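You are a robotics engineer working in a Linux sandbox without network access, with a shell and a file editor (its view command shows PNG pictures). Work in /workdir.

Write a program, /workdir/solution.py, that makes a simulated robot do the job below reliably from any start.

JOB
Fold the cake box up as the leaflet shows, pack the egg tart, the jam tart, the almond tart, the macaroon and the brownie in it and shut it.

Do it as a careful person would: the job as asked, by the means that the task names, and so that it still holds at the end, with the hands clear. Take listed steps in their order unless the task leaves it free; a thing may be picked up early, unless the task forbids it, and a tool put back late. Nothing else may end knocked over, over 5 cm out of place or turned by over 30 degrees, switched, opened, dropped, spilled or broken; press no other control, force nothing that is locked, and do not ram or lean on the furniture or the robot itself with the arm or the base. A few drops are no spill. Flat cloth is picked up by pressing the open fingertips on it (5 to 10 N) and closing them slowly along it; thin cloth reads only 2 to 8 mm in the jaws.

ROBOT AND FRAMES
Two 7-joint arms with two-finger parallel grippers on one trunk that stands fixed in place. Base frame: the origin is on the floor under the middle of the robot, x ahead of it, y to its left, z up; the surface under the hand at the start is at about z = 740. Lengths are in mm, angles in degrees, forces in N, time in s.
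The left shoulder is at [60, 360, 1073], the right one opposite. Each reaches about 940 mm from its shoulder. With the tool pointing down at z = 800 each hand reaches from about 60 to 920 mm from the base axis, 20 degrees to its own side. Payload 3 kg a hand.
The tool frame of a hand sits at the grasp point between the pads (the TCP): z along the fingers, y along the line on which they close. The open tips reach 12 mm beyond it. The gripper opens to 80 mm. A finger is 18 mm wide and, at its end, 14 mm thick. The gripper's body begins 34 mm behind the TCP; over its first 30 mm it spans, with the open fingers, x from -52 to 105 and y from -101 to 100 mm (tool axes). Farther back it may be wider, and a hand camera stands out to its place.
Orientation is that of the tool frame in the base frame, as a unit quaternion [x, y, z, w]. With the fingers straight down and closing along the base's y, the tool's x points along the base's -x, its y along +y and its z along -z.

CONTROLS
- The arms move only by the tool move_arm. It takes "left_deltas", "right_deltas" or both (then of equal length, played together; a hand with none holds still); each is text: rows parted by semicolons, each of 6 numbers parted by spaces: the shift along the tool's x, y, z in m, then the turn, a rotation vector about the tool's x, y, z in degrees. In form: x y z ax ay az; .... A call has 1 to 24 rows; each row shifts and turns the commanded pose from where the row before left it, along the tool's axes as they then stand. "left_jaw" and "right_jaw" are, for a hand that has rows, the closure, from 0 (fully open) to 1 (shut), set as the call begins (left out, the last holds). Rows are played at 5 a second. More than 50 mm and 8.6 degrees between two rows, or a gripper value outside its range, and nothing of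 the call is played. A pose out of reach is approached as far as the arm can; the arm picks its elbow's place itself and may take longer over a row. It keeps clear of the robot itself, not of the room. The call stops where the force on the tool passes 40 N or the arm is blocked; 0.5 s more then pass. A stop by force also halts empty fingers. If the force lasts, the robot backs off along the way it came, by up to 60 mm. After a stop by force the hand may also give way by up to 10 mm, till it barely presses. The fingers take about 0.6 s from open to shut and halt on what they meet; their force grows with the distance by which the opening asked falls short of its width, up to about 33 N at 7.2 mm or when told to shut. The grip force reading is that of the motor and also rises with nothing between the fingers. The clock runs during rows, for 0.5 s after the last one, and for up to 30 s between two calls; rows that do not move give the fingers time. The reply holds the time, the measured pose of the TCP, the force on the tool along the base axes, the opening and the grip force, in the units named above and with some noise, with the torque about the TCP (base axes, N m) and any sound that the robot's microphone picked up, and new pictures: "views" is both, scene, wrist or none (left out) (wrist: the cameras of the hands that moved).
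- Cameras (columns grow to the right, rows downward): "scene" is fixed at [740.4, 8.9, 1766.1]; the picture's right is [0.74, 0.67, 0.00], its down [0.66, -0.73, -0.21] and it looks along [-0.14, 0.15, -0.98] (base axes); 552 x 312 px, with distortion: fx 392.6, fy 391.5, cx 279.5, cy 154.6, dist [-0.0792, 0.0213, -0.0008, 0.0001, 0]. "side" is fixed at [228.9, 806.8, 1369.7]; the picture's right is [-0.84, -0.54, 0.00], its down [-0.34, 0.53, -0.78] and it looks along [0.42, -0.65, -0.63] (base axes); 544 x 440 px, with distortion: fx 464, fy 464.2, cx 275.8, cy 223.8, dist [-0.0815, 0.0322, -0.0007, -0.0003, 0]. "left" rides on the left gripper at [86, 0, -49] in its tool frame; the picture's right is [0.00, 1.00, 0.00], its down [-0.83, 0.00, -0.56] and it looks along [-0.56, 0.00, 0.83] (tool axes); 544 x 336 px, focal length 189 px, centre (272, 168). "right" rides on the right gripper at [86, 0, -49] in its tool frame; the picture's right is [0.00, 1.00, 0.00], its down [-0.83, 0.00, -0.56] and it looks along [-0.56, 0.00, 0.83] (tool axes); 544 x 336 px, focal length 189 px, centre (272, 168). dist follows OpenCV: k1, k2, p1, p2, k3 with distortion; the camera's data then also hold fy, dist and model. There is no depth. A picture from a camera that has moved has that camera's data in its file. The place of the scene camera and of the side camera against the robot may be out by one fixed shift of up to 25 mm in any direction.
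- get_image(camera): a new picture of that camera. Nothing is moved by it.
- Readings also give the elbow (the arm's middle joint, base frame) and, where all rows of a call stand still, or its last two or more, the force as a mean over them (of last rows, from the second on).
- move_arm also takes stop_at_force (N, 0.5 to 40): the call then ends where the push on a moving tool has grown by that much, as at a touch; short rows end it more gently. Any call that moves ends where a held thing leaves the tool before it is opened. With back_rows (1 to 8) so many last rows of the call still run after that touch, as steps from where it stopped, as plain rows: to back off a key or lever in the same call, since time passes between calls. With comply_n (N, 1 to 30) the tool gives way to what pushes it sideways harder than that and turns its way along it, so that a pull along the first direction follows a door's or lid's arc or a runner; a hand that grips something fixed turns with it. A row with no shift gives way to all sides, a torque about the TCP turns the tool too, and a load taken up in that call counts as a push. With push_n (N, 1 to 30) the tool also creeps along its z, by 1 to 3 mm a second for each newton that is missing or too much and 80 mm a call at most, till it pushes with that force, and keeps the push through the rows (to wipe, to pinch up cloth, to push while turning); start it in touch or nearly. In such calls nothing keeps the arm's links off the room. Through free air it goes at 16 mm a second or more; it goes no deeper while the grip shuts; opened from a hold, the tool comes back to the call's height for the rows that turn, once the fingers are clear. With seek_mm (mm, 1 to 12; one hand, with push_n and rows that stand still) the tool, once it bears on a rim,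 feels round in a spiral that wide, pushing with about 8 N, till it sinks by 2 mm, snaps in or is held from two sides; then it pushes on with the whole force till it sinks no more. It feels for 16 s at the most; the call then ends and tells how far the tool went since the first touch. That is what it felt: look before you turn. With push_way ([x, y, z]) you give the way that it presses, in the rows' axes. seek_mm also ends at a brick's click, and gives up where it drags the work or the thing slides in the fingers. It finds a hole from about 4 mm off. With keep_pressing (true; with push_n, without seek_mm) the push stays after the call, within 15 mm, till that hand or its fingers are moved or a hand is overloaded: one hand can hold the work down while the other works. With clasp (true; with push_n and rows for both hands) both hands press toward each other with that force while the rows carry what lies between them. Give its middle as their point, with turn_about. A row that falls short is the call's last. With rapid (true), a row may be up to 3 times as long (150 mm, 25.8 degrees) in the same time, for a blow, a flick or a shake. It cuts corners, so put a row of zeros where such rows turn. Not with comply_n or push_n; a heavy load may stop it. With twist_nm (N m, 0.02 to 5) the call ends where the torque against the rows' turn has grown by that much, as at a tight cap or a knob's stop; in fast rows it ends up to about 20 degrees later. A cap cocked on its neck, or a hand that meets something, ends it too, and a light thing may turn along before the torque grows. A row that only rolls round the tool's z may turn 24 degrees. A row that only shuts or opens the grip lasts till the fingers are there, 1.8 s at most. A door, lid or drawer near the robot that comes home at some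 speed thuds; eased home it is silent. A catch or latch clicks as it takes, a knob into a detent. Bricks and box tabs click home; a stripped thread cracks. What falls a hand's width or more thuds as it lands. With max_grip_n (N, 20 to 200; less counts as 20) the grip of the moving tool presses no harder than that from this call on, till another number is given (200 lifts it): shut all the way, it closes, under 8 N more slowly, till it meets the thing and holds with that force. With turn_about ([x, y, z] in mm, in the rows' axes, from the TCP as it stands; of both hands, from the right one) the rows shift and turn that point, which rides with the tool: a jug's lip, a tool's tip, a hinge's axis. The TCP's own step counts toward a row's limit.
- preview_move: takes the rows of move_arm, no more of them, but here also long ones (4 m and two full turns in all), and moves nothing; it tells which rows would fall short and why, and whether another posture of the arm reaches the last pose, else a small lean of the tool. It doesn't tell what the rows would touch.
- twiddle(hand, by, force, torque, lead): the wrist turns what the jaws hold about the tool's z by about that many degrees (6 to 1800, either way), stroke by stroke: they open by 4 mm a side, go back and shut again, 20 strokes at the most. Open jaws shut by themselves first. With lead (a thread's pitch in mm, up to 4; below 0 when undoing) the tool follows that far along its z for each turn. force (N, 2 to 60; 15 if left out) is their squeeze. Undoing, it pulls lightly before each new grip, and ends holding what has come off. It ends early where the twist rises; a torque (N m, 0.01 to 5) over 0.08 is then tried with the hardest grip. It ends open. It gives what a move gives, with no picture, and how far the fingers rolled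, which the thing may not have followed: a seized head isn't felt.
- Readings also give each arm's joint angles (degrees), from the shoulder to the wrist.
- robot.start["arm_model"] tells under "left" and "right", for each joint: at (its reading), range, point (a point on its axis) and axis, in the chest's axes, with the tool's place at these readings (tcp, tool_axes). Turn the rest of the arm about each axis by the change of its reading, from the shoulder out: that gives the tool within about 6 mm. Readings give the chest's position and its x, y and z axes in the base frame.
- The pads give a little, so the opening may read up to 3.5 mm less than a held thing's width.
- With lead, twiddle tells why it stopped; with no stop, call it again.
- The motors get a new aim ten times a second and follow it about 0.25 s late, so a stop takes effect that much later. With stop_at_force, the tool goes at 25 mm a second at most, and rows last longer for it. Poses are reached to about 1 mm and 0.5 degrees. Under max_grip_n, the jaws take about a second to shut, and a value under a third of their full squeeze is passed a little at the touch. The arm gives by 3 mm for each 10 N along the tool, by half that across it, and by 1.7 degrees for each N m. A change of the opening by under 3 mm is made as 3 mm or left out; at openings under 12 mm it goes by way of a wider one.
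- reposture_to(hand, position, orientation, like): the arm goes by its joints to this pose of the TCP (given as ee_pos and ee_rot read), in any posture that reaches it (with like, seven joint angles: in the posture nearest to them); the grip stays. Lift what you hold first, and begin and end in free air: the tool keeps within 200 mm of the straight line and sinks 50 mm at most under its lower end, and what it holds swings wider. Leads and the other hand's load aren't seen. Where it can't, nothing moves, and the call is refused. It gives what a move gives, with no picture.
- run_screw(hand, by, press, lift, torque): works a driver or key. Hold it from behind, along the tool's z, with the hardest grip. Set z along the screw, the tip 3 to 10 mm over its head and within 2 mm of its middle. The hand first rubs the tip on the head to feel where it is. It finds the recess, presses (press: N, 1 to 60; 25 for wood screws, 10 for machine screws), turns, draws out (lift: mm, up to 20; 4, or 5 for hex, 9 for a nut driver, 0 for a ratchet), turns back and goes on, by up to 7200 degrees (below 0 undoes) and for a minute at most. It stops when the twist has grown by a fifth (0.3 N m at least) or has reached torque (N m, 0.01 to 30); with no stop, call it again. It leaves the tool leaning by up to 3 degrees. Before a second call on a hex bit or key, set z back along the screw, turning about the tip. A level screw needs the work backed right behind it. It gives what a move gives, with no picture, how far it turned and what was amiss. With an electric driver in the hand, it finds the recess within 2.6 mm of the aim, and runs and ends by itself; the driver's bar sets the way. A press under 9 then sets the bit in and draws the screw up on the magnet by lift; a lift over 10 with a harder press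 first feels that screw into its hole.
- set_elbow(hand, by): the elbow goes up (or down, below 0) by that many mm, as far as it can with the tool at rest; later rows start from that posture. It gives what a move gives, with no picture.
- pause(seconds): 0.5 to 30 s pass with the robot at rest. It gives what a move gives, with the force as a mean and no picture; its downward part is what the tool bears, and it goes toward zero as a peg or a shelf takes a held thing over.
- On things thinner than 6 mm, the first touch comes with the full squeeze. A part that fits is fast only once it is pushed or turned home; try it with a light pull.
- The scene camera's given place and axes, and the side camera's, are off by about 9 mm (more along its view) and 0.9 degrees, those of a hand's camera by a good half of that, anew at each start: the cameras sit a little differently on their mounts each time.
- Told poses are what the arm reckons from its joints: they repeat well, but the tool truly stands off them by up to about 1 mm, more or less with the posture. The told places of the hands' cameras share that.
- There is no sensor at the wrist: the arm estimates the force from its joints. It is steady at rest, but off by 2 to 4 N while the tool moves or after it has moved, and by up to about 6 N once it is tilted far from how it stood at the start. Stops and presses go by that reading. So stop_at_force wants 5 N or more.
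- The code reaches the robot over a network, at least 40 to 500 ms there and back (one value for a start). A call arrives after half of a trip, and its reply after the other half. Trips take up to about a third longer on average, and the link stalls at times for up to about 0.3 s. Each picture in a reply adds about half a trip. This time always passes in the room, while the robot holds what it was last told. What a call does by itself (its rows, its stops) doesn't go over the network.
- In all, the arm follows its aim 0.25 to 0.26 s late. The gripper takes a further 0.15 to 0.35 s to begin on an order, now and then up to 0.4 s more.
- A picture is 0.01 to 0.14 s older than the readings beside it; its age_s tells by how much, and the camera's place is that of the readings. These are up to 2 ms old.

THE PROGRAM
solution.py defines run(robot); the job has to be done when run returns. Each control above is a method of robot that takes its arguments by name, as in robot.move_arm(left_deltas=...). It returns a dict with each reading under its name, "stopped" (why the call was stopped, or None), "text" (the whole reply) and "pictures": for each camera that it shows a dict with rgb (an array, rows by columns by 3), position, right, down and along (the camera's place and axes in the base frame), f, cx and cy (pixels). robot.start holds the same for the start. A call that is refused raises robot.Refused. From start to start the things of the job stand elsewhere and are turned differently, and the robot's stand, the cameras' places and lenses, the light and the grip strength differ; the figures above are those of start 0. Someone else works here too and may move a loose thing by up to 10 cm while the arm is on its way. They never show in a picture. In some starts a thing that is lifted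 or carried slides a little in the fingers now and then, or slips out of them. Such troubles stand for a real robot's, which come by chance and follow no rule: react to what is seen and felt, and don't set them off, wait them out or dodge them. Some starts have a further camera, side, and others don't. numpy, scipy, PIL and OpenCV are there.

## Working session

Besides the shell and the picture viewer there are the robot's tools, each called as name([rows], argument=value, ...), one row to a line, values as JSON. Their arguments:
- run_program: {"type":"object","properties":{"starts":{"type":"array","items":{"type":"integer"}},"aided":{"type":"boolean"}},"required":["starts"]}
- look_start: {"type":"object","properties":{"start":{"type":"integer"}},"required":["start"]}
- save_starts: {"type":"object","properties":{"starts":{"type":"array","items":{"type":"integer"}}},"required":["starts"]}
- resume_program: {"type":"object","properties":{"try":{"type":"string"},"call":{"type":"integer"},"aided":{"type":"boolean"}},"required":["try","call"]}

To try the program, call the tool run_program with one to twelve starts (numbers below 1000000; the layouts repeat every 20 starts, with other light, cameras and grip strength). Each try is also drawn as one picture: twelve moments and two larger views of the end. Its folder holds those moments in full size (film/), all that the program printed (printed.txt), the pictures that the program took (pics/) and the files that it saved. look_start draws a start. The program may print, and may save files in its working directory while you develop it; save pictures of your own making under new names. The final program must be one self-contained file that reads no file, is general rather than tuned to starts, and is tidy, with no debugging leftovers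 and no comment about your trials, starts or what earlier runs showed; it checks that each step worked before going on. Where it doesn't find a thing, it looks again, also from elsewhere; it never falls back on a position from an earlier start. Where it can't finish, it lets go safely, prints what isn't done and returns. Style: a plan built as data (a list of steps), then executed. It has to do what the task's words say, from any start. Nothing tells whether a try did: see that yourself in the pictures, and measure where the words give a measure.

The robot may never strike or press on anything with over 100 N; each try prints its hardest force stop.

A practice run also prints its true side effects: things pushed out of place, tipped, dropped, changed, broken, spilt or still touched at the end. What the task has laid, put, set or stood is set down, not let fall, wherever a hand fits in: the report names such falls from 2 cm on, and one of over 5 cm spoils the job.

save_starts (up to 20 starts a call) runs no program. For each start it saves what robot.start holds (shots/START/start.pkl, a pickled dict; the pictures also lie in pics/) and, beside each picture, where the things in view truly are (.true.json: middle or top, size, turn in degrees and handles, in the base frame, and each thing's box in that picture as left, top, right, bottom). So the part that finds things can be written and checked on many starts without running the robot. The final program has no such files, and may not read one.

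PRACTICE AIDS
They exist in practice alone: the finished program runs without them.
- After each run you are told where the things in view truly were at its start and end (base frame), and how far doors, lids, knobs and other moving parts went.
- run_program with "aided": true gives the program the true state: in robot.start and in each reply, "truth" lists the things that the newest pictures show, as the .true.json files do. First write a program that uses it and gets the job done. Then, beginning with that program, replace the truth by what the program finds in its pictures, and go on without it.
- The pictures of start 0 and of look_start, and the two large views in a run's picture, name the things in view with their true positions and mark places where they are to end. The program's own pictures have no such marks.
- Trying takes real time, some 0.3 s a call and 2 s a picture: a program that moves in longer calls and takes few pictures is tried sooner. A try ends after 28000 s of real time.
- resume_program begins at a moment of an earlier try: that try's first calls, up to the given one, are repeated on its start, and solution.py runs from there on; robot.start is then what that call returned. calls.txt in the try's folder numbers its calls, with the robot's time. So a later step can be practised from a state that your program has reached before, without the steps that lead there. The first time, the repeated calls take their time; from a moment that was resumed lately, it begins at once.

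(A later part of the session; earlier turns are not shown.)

run_program(starts=[1,2,3,5,11,12,4,19], aided=true)

```text
start 1: the program ran to its end; ended at 1183 s after 678 calls; force stops 5, the hardest at 50 N; side effects: none; picture: runs/061_start1/film.png
truly, at the start (base frame, mm): cake box middle [657.0, 222.0, 741.0], turned -12.0 degrees; egg tart middle [571.0, -26.0, 761.0], turned -96.0 degrees; cake box inside top [657.0, 223.0, 743.0], turned -12.0 degrees; jam tart middle [562.0, -109.0, 761.0], turned -92.0 degrees; almond tart middle [655.0, -35.0, 761.0], turned -88.0 degrees; macaroon middle [647.0, -118.0, 762.0], turned -84.0 degrees; brownie middle [736.0, -85.0, 761.0], turned -80.0 degrees; cake box left side middle [548.0, 244.0, 741.0], turned to 0.0 degrees (shut 90.0, open 0.0); cake box left back ear middle [572.0, 357.0, 741.0], turned to 0.0 degrees (shut 90.0, open 0.0); cake box back wall middle [680.0, 335.0, 741.0], turned to -0.0 degrees (shut 90.0, open 0.0); cake box left front ear middle [525.0, 129.0, 741.0], turned to -0.0 degrees (shut 90.0, open 0.0); brown pastry board middle [651.0, -76.0, 745.0], turned -96.0 degrees; blue saucer middle [770.0, -300.0, 758.0], turned -90.0 degrees; cake box front wall middle [634.0, 108.0, 741.0], turned to -0.0 degrees (shut 90.0, open 0.0); cake box left lid wing middle [604.0, 467.0, 741.0], turned to 0.0 degrees (shut 90.0, open 0.0); cake box wall top middle [628.0, 81.0, 741.0], turned to -0.0 degrees (shut 90.0, open 0.0)
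truly, at the end (base frame, mm): cake box middle [586.0, 162.0, 741.0], turned 4.0 degrees; egg tart middle [543.0, 162.0, 754.0], turned -72.0 degrees; cake box inside top [586.0, 164.0, 743.0], turned 4.0 degrees; jam tart middle [627.0, 178.0, 754.0], turned -85.0 degrees; almond tart middle [575.0, 216.0, 754.0], turned -88.0 degrees; macaroon middle [562.0, 111.0, 755.0], turned -82.0 degrees; brownie middle [622.0, 121.0, 754.0], turned -115.0 degrees; cake box lid flap middle [572.0, 334.0, 944.0], turned to 60.2 degrees (shut 90.0, open 0.0); cake box lid middle [573.0, 322.0, 847.0], turned to 44.6 degrees (shut 90.0, open 0.0); cake box right lid wing middle [657.0, 311.0, 855.0], turned to 89.6 degrees (shut 90.0, open 0.0); cake box left lid wing middle [493.0, 299.0, 855.0], turned to 89.6 degrees (shut 90.0, open 0.0); brown pastry board middle [651.0, -76.0, 745.0], turned -96.0 degrees; cake box wall top middle [592.0, 74.0, 790.0], turned to 89.7 degrees (shut 90.0, open 0.0); cake box back wall middle [577.0, 275.0, 753.0], turned to 28.0 degrees (shut 90.0, open 0.0); cake box front wall middle [593.0, 71.0, 766.0], turned to 89.4 degrees (shut 90.0, open 0.0); cake box inner wall middle [592.0, 78.0, 766.0], turned to 89.5 degrees (shut 90.0, open 0.0)
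truly, parts that move: cake box left side turns from 90 (shut) to 0 (open) degrees: 0 at the start, 0 to 142.8 on the way, 89.7 at the end; cake box left back ear turns from 90 (shut) to 0 (open) degrees: 0 at the start, -10.1 to 170 on the way, 88.7 at the end; cake box back wall turns from 90 (shut) to 0 (open) degrees: -0 at the start, -2 to 90.5 on the way, 28 at the end; cake box left front ear turns from 90 (shut) to 0 (open) degrees: -0 at the start, -10 to 161.8 on the way, 89.6 at the end; cake box front wall turns from 90 (shut) to 0 (open) degrees: -0 at the start, -0 to 91.1 on the way, 89.4 at the end; cake box left lid wing turns from 90 (shut) to 0 (open) degrees: 0 at the start, 0 to 160.2 on the way, 89.6 at the end; cake box wall top turns from 90 (shut) to 0 (open) degrees: -0 at the start, -11.4 to 93 on the way, 89.7 at the end; cake box inner wall turns from 90 (shut) to 0 (open) degrees: 0 at the start, -11.8 to 108 on the way, 89.5 at the end
Could not fold up the right side: the left arm stopped: stopped in row 10 (left hand): the force on the tool passed its limit at 40 N (the readings are from after the stop); the commanded pose is now the measured one
Could not shut the lid: the left arm stopped: stopped in row 7 (left hand): the force on the tool passed its limit at 46 N (the readings are from after the stop); the commanded pose is now the measured one
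Could not shut the lid: the left arm stopped: stopped in row 6 (left hand): the force on the tool passed its limit at 43 N (the readings are from after the stop); the commanded pose is now the measured one
Could not shut the lid: the left arm stopped: stopped in row 13 (left hand): the force on the tool passed its limit at 50 N (the readings are from after the stop); the commanded pose is now the measured one
Could not shut the lid: the left arm stopped: stopped in row 13 (left hand): the force on the tool passed its limit at 48 N (the readings are from after the stop); the commanded pose is now the measured one
FAILED at step 22 call 678

start 2: the program ran to its end; ended at 727 s after 333 calls; force stops 0; side effects: tart board was pushed out of place; picture: runs/061_start2/film.png
truly, at the start (base frame, mm): cake box middle [520.0, 210.0, 741.0], turned -7.0 degrees; egg tart middle [499.0, -38.0, 761.0], turned -91.0 degrees; cake box inside top [520.0, 211.0, 743.0], turned -7.0 degrees; jam tart middle [497.0, -122.0, 761.0], turned -87.0 degrees; almond tart middle [584.0, -39.0, 761.0], turned -83.0 degrees; macaroon middle [582.0, -123.0, 762.0], turned -79.0 degrees; brownie middle [668.0, -82.0, 761.0], turned -75.0 degrees; cake box right side middle [630.0, 196.0, 741.0], turned to 0.0 degrees (shut 90.0, open 0.0); cake box back wall middle [535.0, 325.0, 741.0], turned to -0.0 degrees (shut 90.0, open 0.0); cake box right back ear middle [644.0, 310.0, 741.0], turned to 0.0 degrees (shut 90.0, open 0.0); blue saucer middle [670.0, -300.0, 758.0], turned -90.0 degrees; cake box front wall middle [505.0, 95.0, 741.0], turned to -0.0 degrees (shut 90.0, open 0.0); cake box left side middle [410.0, 224.0, 741.0], turned to 0.0 degrees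 (shut 90.0, open 0.0); cake box right front ear middle [614.0, 79.0, 741.0], turned to -0.0 degrees (shut 90.0, open 0.0); cake box left back ear middle [425.0, 338.0, 741.0], turned to 0.0 degrees (shut 90.0, open 0.0); cake box wall top middle [502.0, 68.0, 741.0], turned to -0.0 degrees (shut 90.0, open 0.0)
truly, at the end (base frame, mm): cake box middle [512.0, 129.0, 742.0], turned 0.0 degrees; egg tart middle [505.0, -102.0, 761.0], turned -89.0 degrees; cake box inside top [512.0, 131.0, 743.0], turned 0.0 degrees; jam tart middle [507.0, -186.0, 761.0], turned -85.0 degrees; almond tart middle [590.0, -100.0, 761.0], turned -81.0 degrees; macaroon middle [592.0, -184.0, 762.0], turned -77.0 degrees; brownie middle [676.0, -141.0, 761.0], turned -73.0 degrees; cake box inner wall middle [512.0, 19.0, 798.0], turned to 38.8 degrees (shut 90.0, open 0.0); cake box wall top middle [512.0, 2.0, 777.0], turned to 52.4 degrees (shut 90.0, open 0.0); cake box lid middle [511.0, 355.0, 742.0], turned to -0.0 degrees (shut 90.0, open 0.0); brown pastry board middle [591.0, -143.0, 745.0], turned -89.0 degrees; cake box lid flap middle [511.0, 461.0, 742.0], turned to 0.0 degrees (shut 90.0, open 0.0); cake box left lid wing middle [411.0, 359.0, 742.0], turned to 0.1 degrees (shut 90.0, open 0.0); cake box front wall middle [512.0, 20.0, 758.0], turned to 42.5 degrees (shut 90.0, open 0.0); cake box right lid wing middle [612.0, 359.0, 742.0], turned to 0.1 degrees (shut 90.0, open 0.0); cake box back wall middle [512.0, 245.0, 742.0], turned to 0.0 degrees (shut 90.0, open 0.0)
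truly, parts that move: cake box right side turns from 90 (shut) to 0 (open) degrees: 0 at the start, 0 to 143.1 on the way, 80 at the end; cake box back wall turns from 90 (shut) to 0 (open) degrees: -0 at the start, -2.2 to 0.2 on the way, 0 at the end; cake box right back ear turns from 90 (shut) to 0 (open) degrees: 0 at the start, -11.1 to 172 on the way, 90.3 at the end; cake box front wall turns from 90 (shut) to 0 (open) degrees: -0 at the start, -0 to 90.9 on the way, 42.5 at the end; cake box left side turns from 90 (shut) to 0 (open) degrees: 0 at the start, 0 to 142.9 on the way, 80.7 at the end; cake box right front ear turns from 90 (shut) to 0 (open) degrees: -0 at the start, -11 to 156.9 on the way, 80.9 at the end; cake box left back ear turns from 90 (shut) to 0 (open) degrees: 0 at the start, -10.5 to 169.9 on the way, 89.3 at the end; cake box wall top turns from 90 (shut) to 0 (open) degrees: -0 at the start, -0 to 96.4 on the way, 52.4 at the end
Could not fold up the front wall: the front wall is not up
Could not fold up the front wall: the front wall is not up
Could not fold up the front wall: the front wall is not up
Could not fold up the front wall: the front wall is not up
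FAILED at step 10 call 333

start 3: the program ran to its end; ended at 1470 s after 708 calls; force stops 4, the hardest at 54 N; side effects: none; picture: runs/061_start3/film.png
truly, at the start (base frame, mm): cake box middle [626.0, 154.0, 741.0], turned 6.0 degrees; egg tart middle [515.0, -88.0, 761.0], turned -90.0 degrees; cake box inside top [626.0, 156.0, 743.0], turned 6.0 degrees; jam tart middle [515.0, -172.0, 761.0], turned -86.0 degrees; almond tart middle [600.0, -88.0, 761.0], turned -82.0 degrees; macaroon middle [600.0, -172.0, 762.0], turned -78.0 degrees; brownie middle [685.0, -130.0, 761.0], turned -74.0 degrees; blue saucer middle [720.0, -350.0, 758.0], turned -90.0 degrees; cake box back wall middle [614.0, 269.0, 741.0], turned to -0.0 degrees (shut 90.0, open 0.0); cake box right back ear middle [724.0, 280.0, 741.0], turned to 0.0 degrees (shut 90.0, open 0.0); cake box right side middle [736.0, 165.0, 741.0], turned to 0.0 degrees (shut 90.0, open 0.0); cake box left back ear middle [504.0, 257.0, 741.0], turned to 0.0 degrees (shut 90.0, open 0.0); cake box left side middle [516.0, 142.0, 741.0], turned to 0.0 degrees (shut 90.0, open 0.0); red napkin middle [568.0, -527.0, 768.0], its own corners [[547.0, -497.0, 741.0], [566.0, -651.0, 741.0], [664.0, -463.0, 767.0], [582.0, -378.0, 749.0]], 21% lying open; brown pastry board middle [600.0, -130.0, 745.0], turned -90.0 degrees; cake box lid middle [602.0, 379.0, 741.0], turned to 0.0 degrees (shut 90.0, open 0.0)
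truly, at the end (base frame, mm): cake box middle [558.0, 112.0, 741.0], turned -2.0 degrees; egg tart middle [516.0, 117.0, 754.0], turned -82.0 degrees; cake box inside top [558.0, 113.0, 743.0], turned -2.0 degrees; jam tart middle [602.0, 125.0, 754.0], turned -85.0 degrees; almond tart middle [553.0, 164.0, 754.0], turned -90.0 degrees; macaroon middle [529.0, 64.0, 755.0], turned -82.0 degrees; brownie middle [590.0, 67.0, 754.0], turned -31.0 degrees; cake box lid flap middle [563.0, 287.0, 941.0], turned to 63.7 degrees (shut 90.0, open 0.0); cake box lid middle [563.0, 273.0, 846.0], turned to 43.7 degrees (shut 90.0, open 0.0); cake box right lid wing middle [644.0, 254.0, 855.0], turned to 91.3 degrees (shut 90.0, open 0.0); cake box left lid wing middle [482.0, 259.0, 855.0], turned to 93.0 degrees (shut 90.0, open 0.0); brown pastry board middle [600.0, -130.0, 745.0], turned -90.0 degrees; cake box wall top middle [555.0, 23.0, 790.0], turned to 89.7 degrees (shut 90.0, open 0.0); cake box back wall middle [562.0, 224.0, 753.0], turned to 27.6 degrees (shut 90.0, open 0.0); cake box front wall middle [555.0, 20.0, 766.0], turned to 89.4 degrees (shut 90.0, open 0.0); cake box inner wall middle [555.0, 27.0, 766.0], turned to 89.4 degrees (shut 90.0, open 0.0)
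truly, parts that move: cake box back wall turns from 90 (shut) to 0 (open) degrees: -0 at the start, -2.2 to 90.5 on the way, 27.6 at the end; cake box right back ear turns from 90 (shut) to 0 (open) degrees: 0 at the start, -10.5 to 172 on the way, 91 at the end; cake box right side turns from 90 (shut) to 0 (open) degrees: 0 at the start, 0 to 142.7 on the way, 89.2 at the end; cake box left back ear turns from 90 (shut) to 0 (open) degrees: 0 at the start, -14.6 to 171 on the way, 90.4 at the end; cake box left side turns from 90 (shut) to 0 (open) degrees: 0 at the start, 0 to 144.8 on the way, 89.7 at the end; cake box lid turns from 90 (shut) to 0 (open) degrees: 0 at the start, -4.9 to 80.5 on the way, 43.7 at the end; cake box inner wall turns from 90 (shut) to 0 (open) degrees: 0 at the start, 0 to 107.3 on the way, 89.4 at the end; cake box wall top turns from 90 (shut) to 0 (open) degrees: -0 at the start, -0 to 97.8 on the way, 89.7 at the end
Could not set the left side upright: the left side springs back to 76 degrees
Could not fold up the back wall: the back wall is not up
Could not shut the lid: the left arm stopped: stopped in row 6 (left hand): the force on the tool passed its limit at 47 N (the readings are from after the stop); the commanded pose is now the measured one
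Could not shut the lid: the left arm stopped: stopped in row 14 (left hand): the force on the tool passed its limit at 51 N (the readings are from after the stop); the commanded pose is now the measured one
Could not shut the lid: the left arm stopped: stopped in row 14 (left hand): the force on the tool passed its limit at 52 N (the readings are from after the stop); the commanded pose is now the measured one
Could not shut the lid: the left arm stopped: stopped in row 13 (left hand): the force on the tool passed its limit at 54 N (the readings are from after the stop); the commanded pose is now the measured one
FAILED at step 22 call 708

start 5: the program ran to its end; ended at 681 s after 360 calls; force stops 4, the hardest at 41 N; side effects: none; picture: runs/061_start5/film.png
truly, at the start (base frame, mm): cake box middle [649.0, 260.0, 741.0], turned -9.0 degrees; egg tart middle [565.0, 12.0, 761.0], turned -90.0 degrees; cake box inside top [650.0, 262.0, 743.0], turned -9.0 degrees; jam tart middle [565.0, -72.0, 761.0], turned -86.0 degrees; almond tart middle [650.0, 12.0, 761.0], turned -82.0 degrees; macaroon middle [650.0, -72.0, 762.0], turned -78.0 degrees; brownie middle [735.0, -30.0, 761.0], turned -74.0 degrees; cake box left side middle [540.0, 277.0, 741.0], turned to 0.0 degrees (shut 90.0, open 0.0); blue saucer middle [770.0, -250.0, 758.0], turned -90.0 degrees; brown pastry board middle [650.0, -30.0, 745.0], turned -90.0 degrees; cake box left front ear middle [522.0, 161.0, 741.0], turned to -0.0 degrees (shut 90.0, open 0.0); red napkin middle [618.0, -427.0, 768.0], its own corners [[597.0, -397.0, 741.0], [616.0, -551.0, 741.0], [714.0, -363.0, 767.0], [632.0, -278.0, 749.0]], 21% lying open; cake box left back ear middle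 [557.0, 391.0, 741.0], turned to 0.0 degrees (shut 90.0, open 0.0); cake box front wall middle [632.0, 146.0, 741.0], turned to -0.0 degrees (shut 90.0, open 0.0); cake box wall top middle [628.0, 118.0, 741.0], turned to -0.0 degrees (shut 90.0, open 0.0); cake box back wall middle [667.0, 374.0, 741.0], turned to -0.0 degrees (shut 90.0, open 0.0)
truly, at the end (base frame, mm): cake box middle [575.0, 180.0, 742.0], turned -1.0 degrees; egg tart middle [565.0, 12.0, 761.0], turned -90.0 degrees; cake box inside top [575.0, 182.0, 743.0], turned -1.0 degrees; jam tart middle [565.0, -72.0, 761.0], turned -86.0 degrees; almond tart middle [650.0, 12.0, 761.0], turned -82.0 degrees; macaroon middle [650.0, -72.0, 762.0], turned -78.0 degrees; brownie middle [735.0, -30.0, 761.0], turned -74.0 degrees; cake box inner wall middle [574.0, 71.0, 804.0], turned to 67.1 degrees (shut 90.0, open 0.0); cake box wall top middle [573.0, 58.0, 783.0], turned to 8.6 degrees (shut 90.0, open 0.0); cake box lid middle [578.0, 406.0, 741.0], turned to -0.0 degrees (shut 90.0, open 0.0); brown pastry board middle [650.0, -30.0, 745.0], turned -90.0 degrees; cake box lid flap middle [580.0, 512.0, 742.0], turned to 0.0 degrees (shut 90.0, open 0.0); cake box left lid wing middle [478.0, 411.0, 742.0], turned to 0.3 degrees (shut 90.0, open 0.0); cake box right lid wing middle [679.0, 408.0, 742.0], turned to 0.2 degrees (shut 90.0, open 0.0); cake box front wall middle [574.0, 74.0, 761.0], turned to 52.6 degrees (shut 90.0, open 0.0); cake box back wall middle [577.0, 296.0, 741.0], turned to -0.0 degrees (shut 90.0, open 0.0)
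truly, parts that move: cake box left side turns from 90 (shut) to 0 (open) degrees: 0 at the start, 0 to 144.9 on the way, 82.5 at the end; cake box left front ear turns from 90 (shut) to 0 (open) degrees: -0 at the start, -14.4 to 161.3 on the way, 84.8 at the end; cake box left back ear turns from 90 (shut) to 0 (open) degrees: 0 at the start, -14.5 to 170 on the way, 88.2 at the end; cake box front wall turns from 90 (shut) to 0 (open) degrees: -0 at the start, -0 to 92.3 on the way, 52.6 at the end; cake box wall top turns from 90 (shut) to 0 (open) degrees: -0 at the start, -15 to 21.2 on the way, 8.6 at the end; cake box back wall turns from 90 (shut) to 0 (open) degrees: -0 at the start, -2.1 to 0.2 on the way, -0 at the end; cake box inner wall turns from 90 (shut) to 0 (open) degrees: 0 at the start, -23.6 to 117.1 on the way, 67.1 at the end; cake box right front ear turns from 90 (shut) to 0 (open) degrees: -0 at the start, -10.6 to 156.8 on the way, 80.1 at the end
Could not fold up the front wall: the right arm stopped: out of reach
Could not lock the inner wall's tabs: the right arm stopped: stopped in row 3 (right hand): the force on the tool passed its limit at 41 N (the readings are from after the stop); the commanded pose is now the measured one
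Could not lock the inner wall's tabs: the right arm stopped: stopped in row 4 (right hand): the force on the tool passed its limit at 40 N (the readings are from after the stop); the commanded pose is now the measured one
Could not lock the inner wall's tabs: the right arm stopped: stopped in row 3 (right hand): the force on the tool passed its limit at 41 N (the readings are from after the stop); the commanded pose is now the measured one
Could not lock the inner wall's tabs: the right arm stopped: stopped in row 2 (right hand): the force on the tool passed its limit at 40 N (the readings are from after the stop); the commanded pose is now the measured one
FAILED at step 11 call 360

start 11: the program ran to its end; ended at 1264 s after 658 calls; force stops 3, the hardest at 53 N; side effects: none; picture: runs/061_start11/film.png
truly, at the start (base frame, mm): cake box middle [726.0, 272.0, 741.0], turned -3.0 degrees; egg tart middle [615.0, 12.0, 761.0], turned -90.0 degrees; cake box inside top [726.0, 274.0, 743.0], turned -3.0 degrees; jam tart middle [615.0, -72.0, 761.0], turned -86.0 degrees; almond tart middle [700.0, 12.0, 761.0], turned -82.0 degrees; macaroon middle [700.0, -72.0, 762.0], turned -78.0 degrees; brownie middle [785.0, -30.0, 761.0], turned -74.0 degrees; cake box left side middle [615.0, 279.0, 741.0], turned to 0.0 degrees (shut 90.0, open 0.0); cake box left back ear middle [622.0, 394.0, 741.0], turned to 0.0 degrees (shut 90.0, open 0.0); cake box left front ear middle [609.0, 161.0, 741.0], turned to -0.0 degrees (shut 90.0, open 0.0); cake box back wall middle [732.0, 388.0, 741.0], turned to -0.0 degrees (shut 90.0, open 0.0); cake box front wall middle [719.0, 157.0, 741.0], turned to -0.0 degrees (shut 90.0, open 0.0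); brown pastry board middle [700.0, -30.0, 745.0], turned -90.0 degrees; red napkin middle [668.0, -427.0, 768.0], its own corners [[647.0, -397.0, 741.0], [666.0, -551.0, 741.0], [764.0, -363.0, 767.0], [682.0, -278.0, 749.0]], 21% lying open; cake box wall top middle [717.0, 129.0, 741.0], turned to -0.0 degrees (shut 90.0, open 0.0); cake box inner wall middle [716.0, 103.0, 741.0], turned to 0.0 degrees (shut 90.0, open 0.0)
truly, at the end (base frame, mm): cake box middle [593.0, 191.0, 741.0], turned 6.0 degrees; egg tart middle [550.0, 187.0, 754.0], turned -72.0 degrees; cake box inside top [593.0, 192.0, 743.0], turned 6.0 degrees; jam tart middle [634.0, 204.0, 754.0], turned -77.0 degrees; almond tart middle [582.0, 240.0, 754.0], turned -78.0 degrees; macaroon middle [571.0, 134.0, 755.0], turned -75.0 degrees; brownie middle [630.0, 143.0, 754.0], turned -24.0 degrees; cake box lid flap middle [572.0, 388.0, 937.0], turned to 38.1 degrees (shut 90.0, open 0.0); cake box lid middle [575.0, 360.0, 839.0], turned to 45.8 degrees (shut 90.0, open 0.0); cake box left lid wing middle [496.0, 335.0, 849.0], turned to 93.1 degrees (shut 90.0, open 0.0); cake box right lid wing middle [658.0, 352.0, 849.0], turned to 91.3 degrees (shut 90.0, open 0.0); brown pastry board middle [700.0, -30.0, 745.0], turned -90.0 degrees; cake box wall top middle [602.0, 103.0, 790.0], turned to 82.7 degrees (shut 90.0, open 0.0); cake box back wall middle [581.0, 304.0, 750.0], turned to 21.3 degrees (shut 90.0, open 0.0); cake box front wall middle [602.0, 99.0, 766.0], turned to 89.4 degrees (shut 90.0, open 0.0); cake box left back ear middle [524.0, 272.0, 766.0], turned to 89.3 degrees (shut 90.0, open 0.0)
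truly, parts that move: cake box left side turns from 90 (shut) to 0 (open) degrees: 0 at the start, 0 to 143.7 on the way, 89.5 at the end; cake box left back ear turns from 90 (shut) to 0 (open) degrees: 0 at the start, -12.4 to 169.7 on the way, 89.3 at the end; cake box left front ear turns from 90 (shut) to 0 (open) degrees: -0 at the start, -12.3 to 161.9 on the way, 89.6 at the end; cake box back wall turns from 90 (shut) to 0 (open) degrees: -0 at the start, -2.1 to 90.5 on the way, 21.3 at the end; cake box front wall turns from 90 (shut) to 0 (open) degrees: -0 at the start, -0 to 91 on the way, 89.4 at the end; cake box wall top turns from 90 (shut) to 0 (open) degrees: -0 at the start, -0 to 96.5 on the way, 82.7 at the end; cake box inner wall turns from 90 (shut) to 0 (open) degrees: 0 at the start, 0 to 107 on the way, 96.4 at the end; cake box right front ear turns from 90 (shut) to 0 (open) degrees: -0 at the start, -10.2 to 155.9 on the way, 89.6 at the end
Could not shut the lid: the lid is not shut
Could not shut the lid: the left arm stopped: stopped in row 12 (left hand): the force on the tool passed its limit at 53 N (the readings are from after the stop); the commanded pose is now the measured one
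Could not shut the lid: the left arm stopped: stopped in row 12 (left hand): the force on the tool passed its limit at 48 N (the readings are from after the stop); the commanded pose is now the measured one
Could not shut the lid: the left arm stopped: stopped in row 11 (left hand): the force on the tool passed its limit at 49 N (the readings are from after the stop); the commanded pose is now the measured one
FAILED at step 22 call 658

start 12: the program ran to its end; ended at 171 s after 91 calls; force stops 4, the hardest at 43 N; side effects: none; picture: runs/061_start12/film.png
truly, at the start (base frame, mm): cake box middle [612.0, 265.0, 741.0], turned 15.0 degrees; egg tart middle [584.0, -98.0, 761.0], turned 92.0 degrees; cake box inside top [611.0, 267.0, 743.0], turned 15.0 degrees; jam tart middle [581.0, -14.0, 761.0], turned 96.0 degrees; almond tart middle [500.0, -102.0, 761.0], turned 100.0 degrees; macaroon middle [496.0, -18.0, 762.0], turned 104.0 degrees; brownie middle [413.0, -63.0, 761.0], turned 108.0 degrees; blue saucer middle [670.0, -250.0, 758.0], turned -90.0 degrees; glass holder middle [790.0, -247.0, 775.0], turned -90.0 degrees; brown pastry board middle [498.0, -60.0, 745.0], turned 92.0 degrees; white serving board middle [765.0, -250.0, 745.0], turned -90.0 degrees; cake box left side middle [505.0, 237.0, 741.0], turned to 0.0 degrees (shut 90.0, open 0.0); cake box left back ear middle [475.0, 348.0, 741.0], turned to 0.0 degrees (shut 90.0, open 0.0); tall coffee glass middle [885.0, -270.0, 806.0], turned -90.0 degrees; cake box left front ear middle [535.0, 123.0, 741.0], turned to -0.0 degrees (shut 90.0, open 0.0); cake box inner wall middle [655.0, 101.0, 741.0], turned to 0.0 degrees (shut 90.0, open 0.0)
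truly, at the end (base frame, mm): cake box middle [440.0, 259.0, 742.0], turned 22.0 degrees; egg tart middle [584.0, -98.0, 761.0], turned 92.0 degrees; cake box inside top [440.0, 261.0, 743.0], turned 22.0 degrees; jam tart middle [581.0, -14.0, 761.0], turned 96.0 degrees; almond tart middle [500.0, -102.0, 761.0], turned 100.0 degrees; macaroon middle [496.0, -18.0, 762.0], turned 104.0 degrees; brownie middle [413.0, -63.0, 761.0], turned 108.0 degrees; cake box lid middle [356.0, 469.0, 741.0], turned to 0.0 degrees (shut 90.0, open 0.0); cake box inner wall middle [504.0, 101.0, 742.0], turned to -0.0 degrees (shut 90.0, open 0.0); cake box wall top middle [494.0, 126.0, 742.0], turned to -0.0 degrees (shut 90.0, open 0.0); cake box lid flap middle [316.0, 567.0, 742.0], turned to 0.0 degrees (shut 90.0, open 0.0); cake box left lid wing middle [261.0, 434.0, 742.0], turned to 0.0 degrees (shut 90.0, open 0.0); brown pastry board middle [498.0, -60.0, 745.0], turned 92.0 degrees; cake box right lid wing middle [448.0, 509.0, 742.0], turned to 0.0 degrees (shut 90.0, open 0.0); cake box back wall middle [397.0, 366.0, 741.0], turned to -0.0 degrees (shut 90.0, open 0.0); cake box front wall middle [484.0, 152.0, 742.0], turned to 0.0 degrees (shut 90.0, open 0.0)
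truly, parts that move: cake box left side turns from 90 (shut) to 0 (open) degrees: 0 at the start, 0 to 71.3 on the way, 33.1 at the end; cake box left back ear turns from 90 (shut) to 0 (open) degrees: 0 at the start, 0 to 0.1 on the way, 0.1 at the end; cake box left front ear turns from 90 (shut) to 0 (open) degrees: -0 at the start, -0 to -0 on the way, -0 at the end; cake box inner wall turns from 90 (shut) to 0 (open) degrees: 0 at the start, 0 to 0 on the way, -0 at the end; cake box wall top turns from 90 (shut) to 0 (open) degrees: -0 at the start, -0 to -0 on the way, -0 at the end; cake box front wall turns from 90 (shut) to 0 (open) degrees: -0 at the start, -0 to 0.2 on the way, 0 at the end; cake box right front ear turns from 90 (shut) to 0 (open) degrees: -0 at the start, -0 to -0 on the way, 0 at the end; cake box right side turns from 90 (shut) to 0 (open) degrees: 0 at the start, 0 to 0 on the way, 0 at the end
Could not fold up the left side: the right arm stopped: stopped in row 1 (right hand): the force on the tool passed its limit at 40 N (the readings are from after the stop); the commanded pose is now the measured one
Could not fold up the left side: the right arm stopped: stopped in row 4 (right hand): the force on the tool passed its limit at 40 N (the readings are from after the stop); the commanded pose is now the measured one
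Could not fold up the left side: the right arm stopped: stopped in row 4 (right hand): the force on the tool passed its limit at 41 N (the readings are from after the stop); the commanded pose is now the measured one
Could not fold up the left side: the right arm stopped: stopped in row 3 (right hand): the force on the tool passed its limit at 43 N (the readings are from after the stop); the commanded pose is now the measured one
FAILED at step 1 call 91

start 4: the program ran to its end; ended at 138 s after 65 calls; force stops 4, the hardest at 48 N; side effects: none; picture: runs/061_start4/film.png
truly, at the start (base frame, mm): cake box middle [695.0, 115.0, 741.0], turned 24.0 degrees; egg tart middle [579.0, -125.0, 761.0], turned -97.0 degrees; cake box inside top [694.0, 117.0, 743.0], turned 24.0 degrees; jam tart middle [569.0, -209.0, 761.0], turned -93.0 degrees; almond tart middle [663.0, -135.0, 761.0], turned -89.0 degrees; macaroon middle [653.0, -219.0, 762.0], turned -85.0 degrees; brownie middle [743.0, -187.0, 761.0], turned -81.0 degrees; cake box left back ear middle [548.0, 177.0, 741.0], turned to 0.0 degrees (shut 90.0, open 0.0); cake box left side middle [593.0, 71.0, 741.0], turned to 0.0 degrees (shut 90.0, open 0.0); cake box back wall middle [649.0, 221.0, 741.0], turned to -0.0 degrees (shut 90.0, open 0.0); cake box left lid wing middle [511.0, 285.0, 741.0], turned to 0.0 degrees (shut 90.0, open 0.0); cake box lid middle [604.0, 323.0, 741.0], turned to 0.0 degrees (shut 90.0, open 0.0); cake box left front ear middle [640.0, -37.0, 741.0], turned to -0.0 degrees (shut 90.0, open 0.0); brown pastry board middle [658.0, -177.0, 745.0], turned -97.0 degrees; cake box front wall middle [741.0, 9.0, 741.0], turned to -0.0 degrees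 (shut 90.0, open 0.0); cake box right back ear middle [750.0, 265.0, 741.0], turned to 0.0 degrees (shut 90.0, open 0.0)
truly, at the end (base frame, mm): cake box middle [535.0, 153.0, 742.0], turned 25.0 degrees; egg tart middle [579.0, -125.0, 761.0], turned -97.0 degrees; cake box inside top [534.0, 154.0, 743.0], turned 25.0 degrees; jam tart middle [569.0, -209.0, 761.0], turned -93.0 degrees; almond tart middle [663.0, -135.0, 761.0], turned -89.0 degrees; macaroon middle [653.0, -219.0, 762.0], turned -85.0 degrees; brownie middle [743.0, -187.0, 761.0], turned -81.0 degrees; cake box lid middle [438.0, 357.0, 742.0], turned to -0.0 degrees (shut 90.0, open 0.0); cake box inner wall middle [608.0, -1.0, 742.0], turned to -0.0 degrees (shut 90.0, open 0.0); cake box wall top middle [596.0, 24.0, 742.0], turned to -0.0 degrees (shut 90.0, open 0.0); cake box lid flap middle [392.0, 453.0, 741.0], turned to 0.0 degrees (shut 90.0, open 0.0); cake box left lid wing middle [345.0, 317.0, 742.0], turned to 0.0 degrees (shut 90.0, open 0.0); cake box right lid wing middle [527.0, 403.0, 742.0], turned to 0.0 degrees (shut 90.0, open 0.0); brown pastry board middle [658.0, -177.0, 745.0], turned -97.0 degrees; cake box back wall middle [485.0, 257.0, 742.0], turned to 0.0 degrees (shut 90.0, open 0.0); cake box front wall middle [584.0, 48.0, 742.0], turned to 0.1 degrees (shut 90.0, open 0.0)
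truly, parts that move: cake box left back ear turns from 90 (shut) to 0 (open) degrees: 0 at the start, 0 to 0 on the way, 0 at the end; cake box left side turns from 90 (shut) to 0 (open) degrees: 0 at the start, 0 to 0 on the way, 0 at the end; cake box back wall turns from 90 (shut) to 0 (open) degrees: -0 at the start, -0 to -0 on the way, 0 at the end; cake box left lid wing turns from 90 (shut) to 0 (open) degrees: 0 at the start, 0 to 0 on the way, 0 at the end; cake box lid turns from 90 (shut) to 0 (open) degrees: 0 at the start, 0 to 0 on the way, -0 at the end; cake box left front ear turns from 90 (shut) to 0 (open) degrees: -0 at the start, -0 to -0 on the way, -0 at the end; cake box front wall turns from 90 (shut) to 0 (open) degrees: -0 at the start, -0 to 0.1 on the way, 0.1 at the end; cake box right back ear turns from 90 (shut) to 0 (open) degrees: 0 at the start, 0 to 0 on the way, 0 at the end
Could not fold up the left side: the left arm stopped: stopped in row 5 (left hand): the force on the tool passed its limit at 40 N (the readings are from after the stop); the commanded pose is now the measured one
Could not fold up the left side: the right arm stopped: stopped in row 6 (right hand): the force on the tool passed its limit at 48 N (the readings are from after the stop); the commanded pose is now the measured one
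Could not fold up the left side: the right arm stopped: stopped in row 6 (right hand): the force on the tool passed its limit at 48 N (the readings are from after the stop); the commanded pose is now the measured one
Could not fold up the left side: the right arm stopped: stopped in row 6 (right hand): the force on the tool passed its limit at 48 N (the readings are from after the stop); the commanded pose is now the measured one
FAILED at step 1 call 65

start 19: the program ran to its end; ended at 1173 s after 672 calls; force stops 3, the hardest at 53 N; side effects: none; picture: runs/061_start19/film.png
truly, at the start (base frame, mm): cake box middle [644.0, 59.0, 741.0], turned 0.0 degrees; egg tart middle [523.0, -188.0, 761.0], turned -89.0 degrees; cake box inside top [644.0, 61.0, 743.0], turned 0.0 degrees; jam tart middle [525.0, -272.0, 761.0], turned -85.0 degrees; almond tart middle [608.0, -186.0, 761.0], turned -81.0 degrees; macaroon middle [610.0, -270.0, 762.0], turned -77.0 degrees; brownie middle [694.0, -227.0, 761.0], turned -73.0 degrees; cake box back wall middle [643.0, 175.0, 741.0], turned to -0.0 degrees (shut 90.0, open 0.0); cake box left back ear middle [533.0, 174.0, 741.0], turned to 0.0 degrees (shut 90.0, open 0.0); cake box left side middle [533.0, 59.0, 741.0], turned to 0.0 degrees (shut 90.0, open 0.0); cake box right back ear middle [754.0, 175.0, 741.0], turned to 0.0 degrees (shut 90.0, open 0.0); cake box lid middle [643.0, 286.0, 741.0], turned to 0.0 degrees (shut 90.0, open 0.0); cake box right side middle [754.0, 60.0, 741.0], turned to 0.0 degrees (shut 90.0, open 0.0); red napkin middle [568.0, -627.0, 768.0], its own corners [[547.0, -597.0, 741.0], [566.0, -751.0, 741.0], [664.0, -563.0, 767.0], [582.0, -478.0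, 749.0]], 21% lying open; cake box left lid wing middle [542.0, 289.0, 741.0], turned to 0.0 degrees (shut 90.0, open 0.0); cake box front wall middle [644.0, -56.0, 741.0], turned to -0.0 degrees (shut 90.0, open 0.0)
truly, at the end (base frame, mm): cake box middle [564.0, 113.0, 741.0], turned -2.0 degrees; egg tart middle [522.0, 118.0, 754.0], turned -79.0 degrees; cake box inside top [564.0, 114.0, 743.0], turned -2.0 degrees; jam tart middle [606.0, 127.0, 754.0], turned -83.0 degrees; almond tart middle [559.0, 165.0, 754.0], turned -85.0 degrees; macaroon middle [534.0, 62.0, 755.0], turned -81.0 degrees; brownie middle [595.0, 68.0, 754.0], turned -32.0 degrees; cake box lid flap middle [570.0, 303.0, 942.0], turned to 37.9 degrees (shut 90.0, open 0.0); cake box lid middle [569.0, 279.0, 842.0], turned to 45.3 degrees (shut 90.0, open 0.0); cake box left lid wing middle [487.0, 265.0, 852.0], turned to 90.9 degrees (shut 90.0, open 0.0); cake box right lid wing middle [651.0, 260.0, 852.0], turned to 88.9 degrees (shut 90.0, open 0.0); cake box wall top middle [561.0, 24.0, 790.0], turned to 83.8 degrees (shut 90.0, open 0.0); cake box front wall middle [561.0, 21.0, 766.0], turned to 89.4 degrees (shut 90.0, open 0.0); cake box back wall middle [567.0, 226.0, 751.0], turned to 24.1 degrees (shut 90.0, open 0.0); brown pastry board middle [609.0, -228.0, 745.0], turned -89.0 degrees; cake box inner wall middle [561.0, 28.0, 767.0], turned to 95.3 degrees (shut 90.0, open 0.0)
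truly, parts that move: cake box back wall turns from 90 (shut) to 0 (open) degrees: -0 at the start, -2 to 90.5 on the way, 24.1 at the end; cake box left back ear turns from 90 (shut) to 0 (open) degrees: 0 at the start, -14.5 to 172 on the way, 90.2 at the end; cake box left side turns from 90 (shut) to 0 (open) degrees: 0 at the start, 0 to 144.7 on the way, 90.1 at the end; cake box right back ear turns from 90 (shut) to 0 (open) degrees: 0 at the start, -10.5 to 170.4 on the way, 88.5 at the end; cake box lid turns from 90 (shut) to 0 (open) degrees: 0 at the start, -5 to 88.9 on the way, 45.3 at the end; cake box right side turns from 90 (shut) to 0 (open) degrees: 0 at the start, 0 to 142.7 on the way, 89.9 at the end; cake box left lid wing turns from 90 (shut) to 0 (open) degrees: 0 at the start, 0 to 162.1 on the way, 90.9 at the end; cake box front wall turns from 90 (shut) to 0 (open) degrees: -0 at the start, -0 to 90.6 on the way, 89.4 at the end
Could not shut the lid: the lid is not shut
Could not shut the lid: the left arm stopped: stopped in row 13 (left hand): the force on the tool passed its limit at 53 N (the readings are from after the stop); the commanded pose is now the measured one
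Could not shut the lid: the left arm stopped: stopped in row 13 (left hand): the force on the tool passed its limit at 46 N (the readings are from after the stop); the commanded pose is now the measured one
Could not shut the lid: the left arm stopped: stopped in row 13 (left hand): the force on the tool passed its limit at 49 N (the readings are from after the stop); the commanded pose is now the measured one
FAILED at step 22 call 672
```

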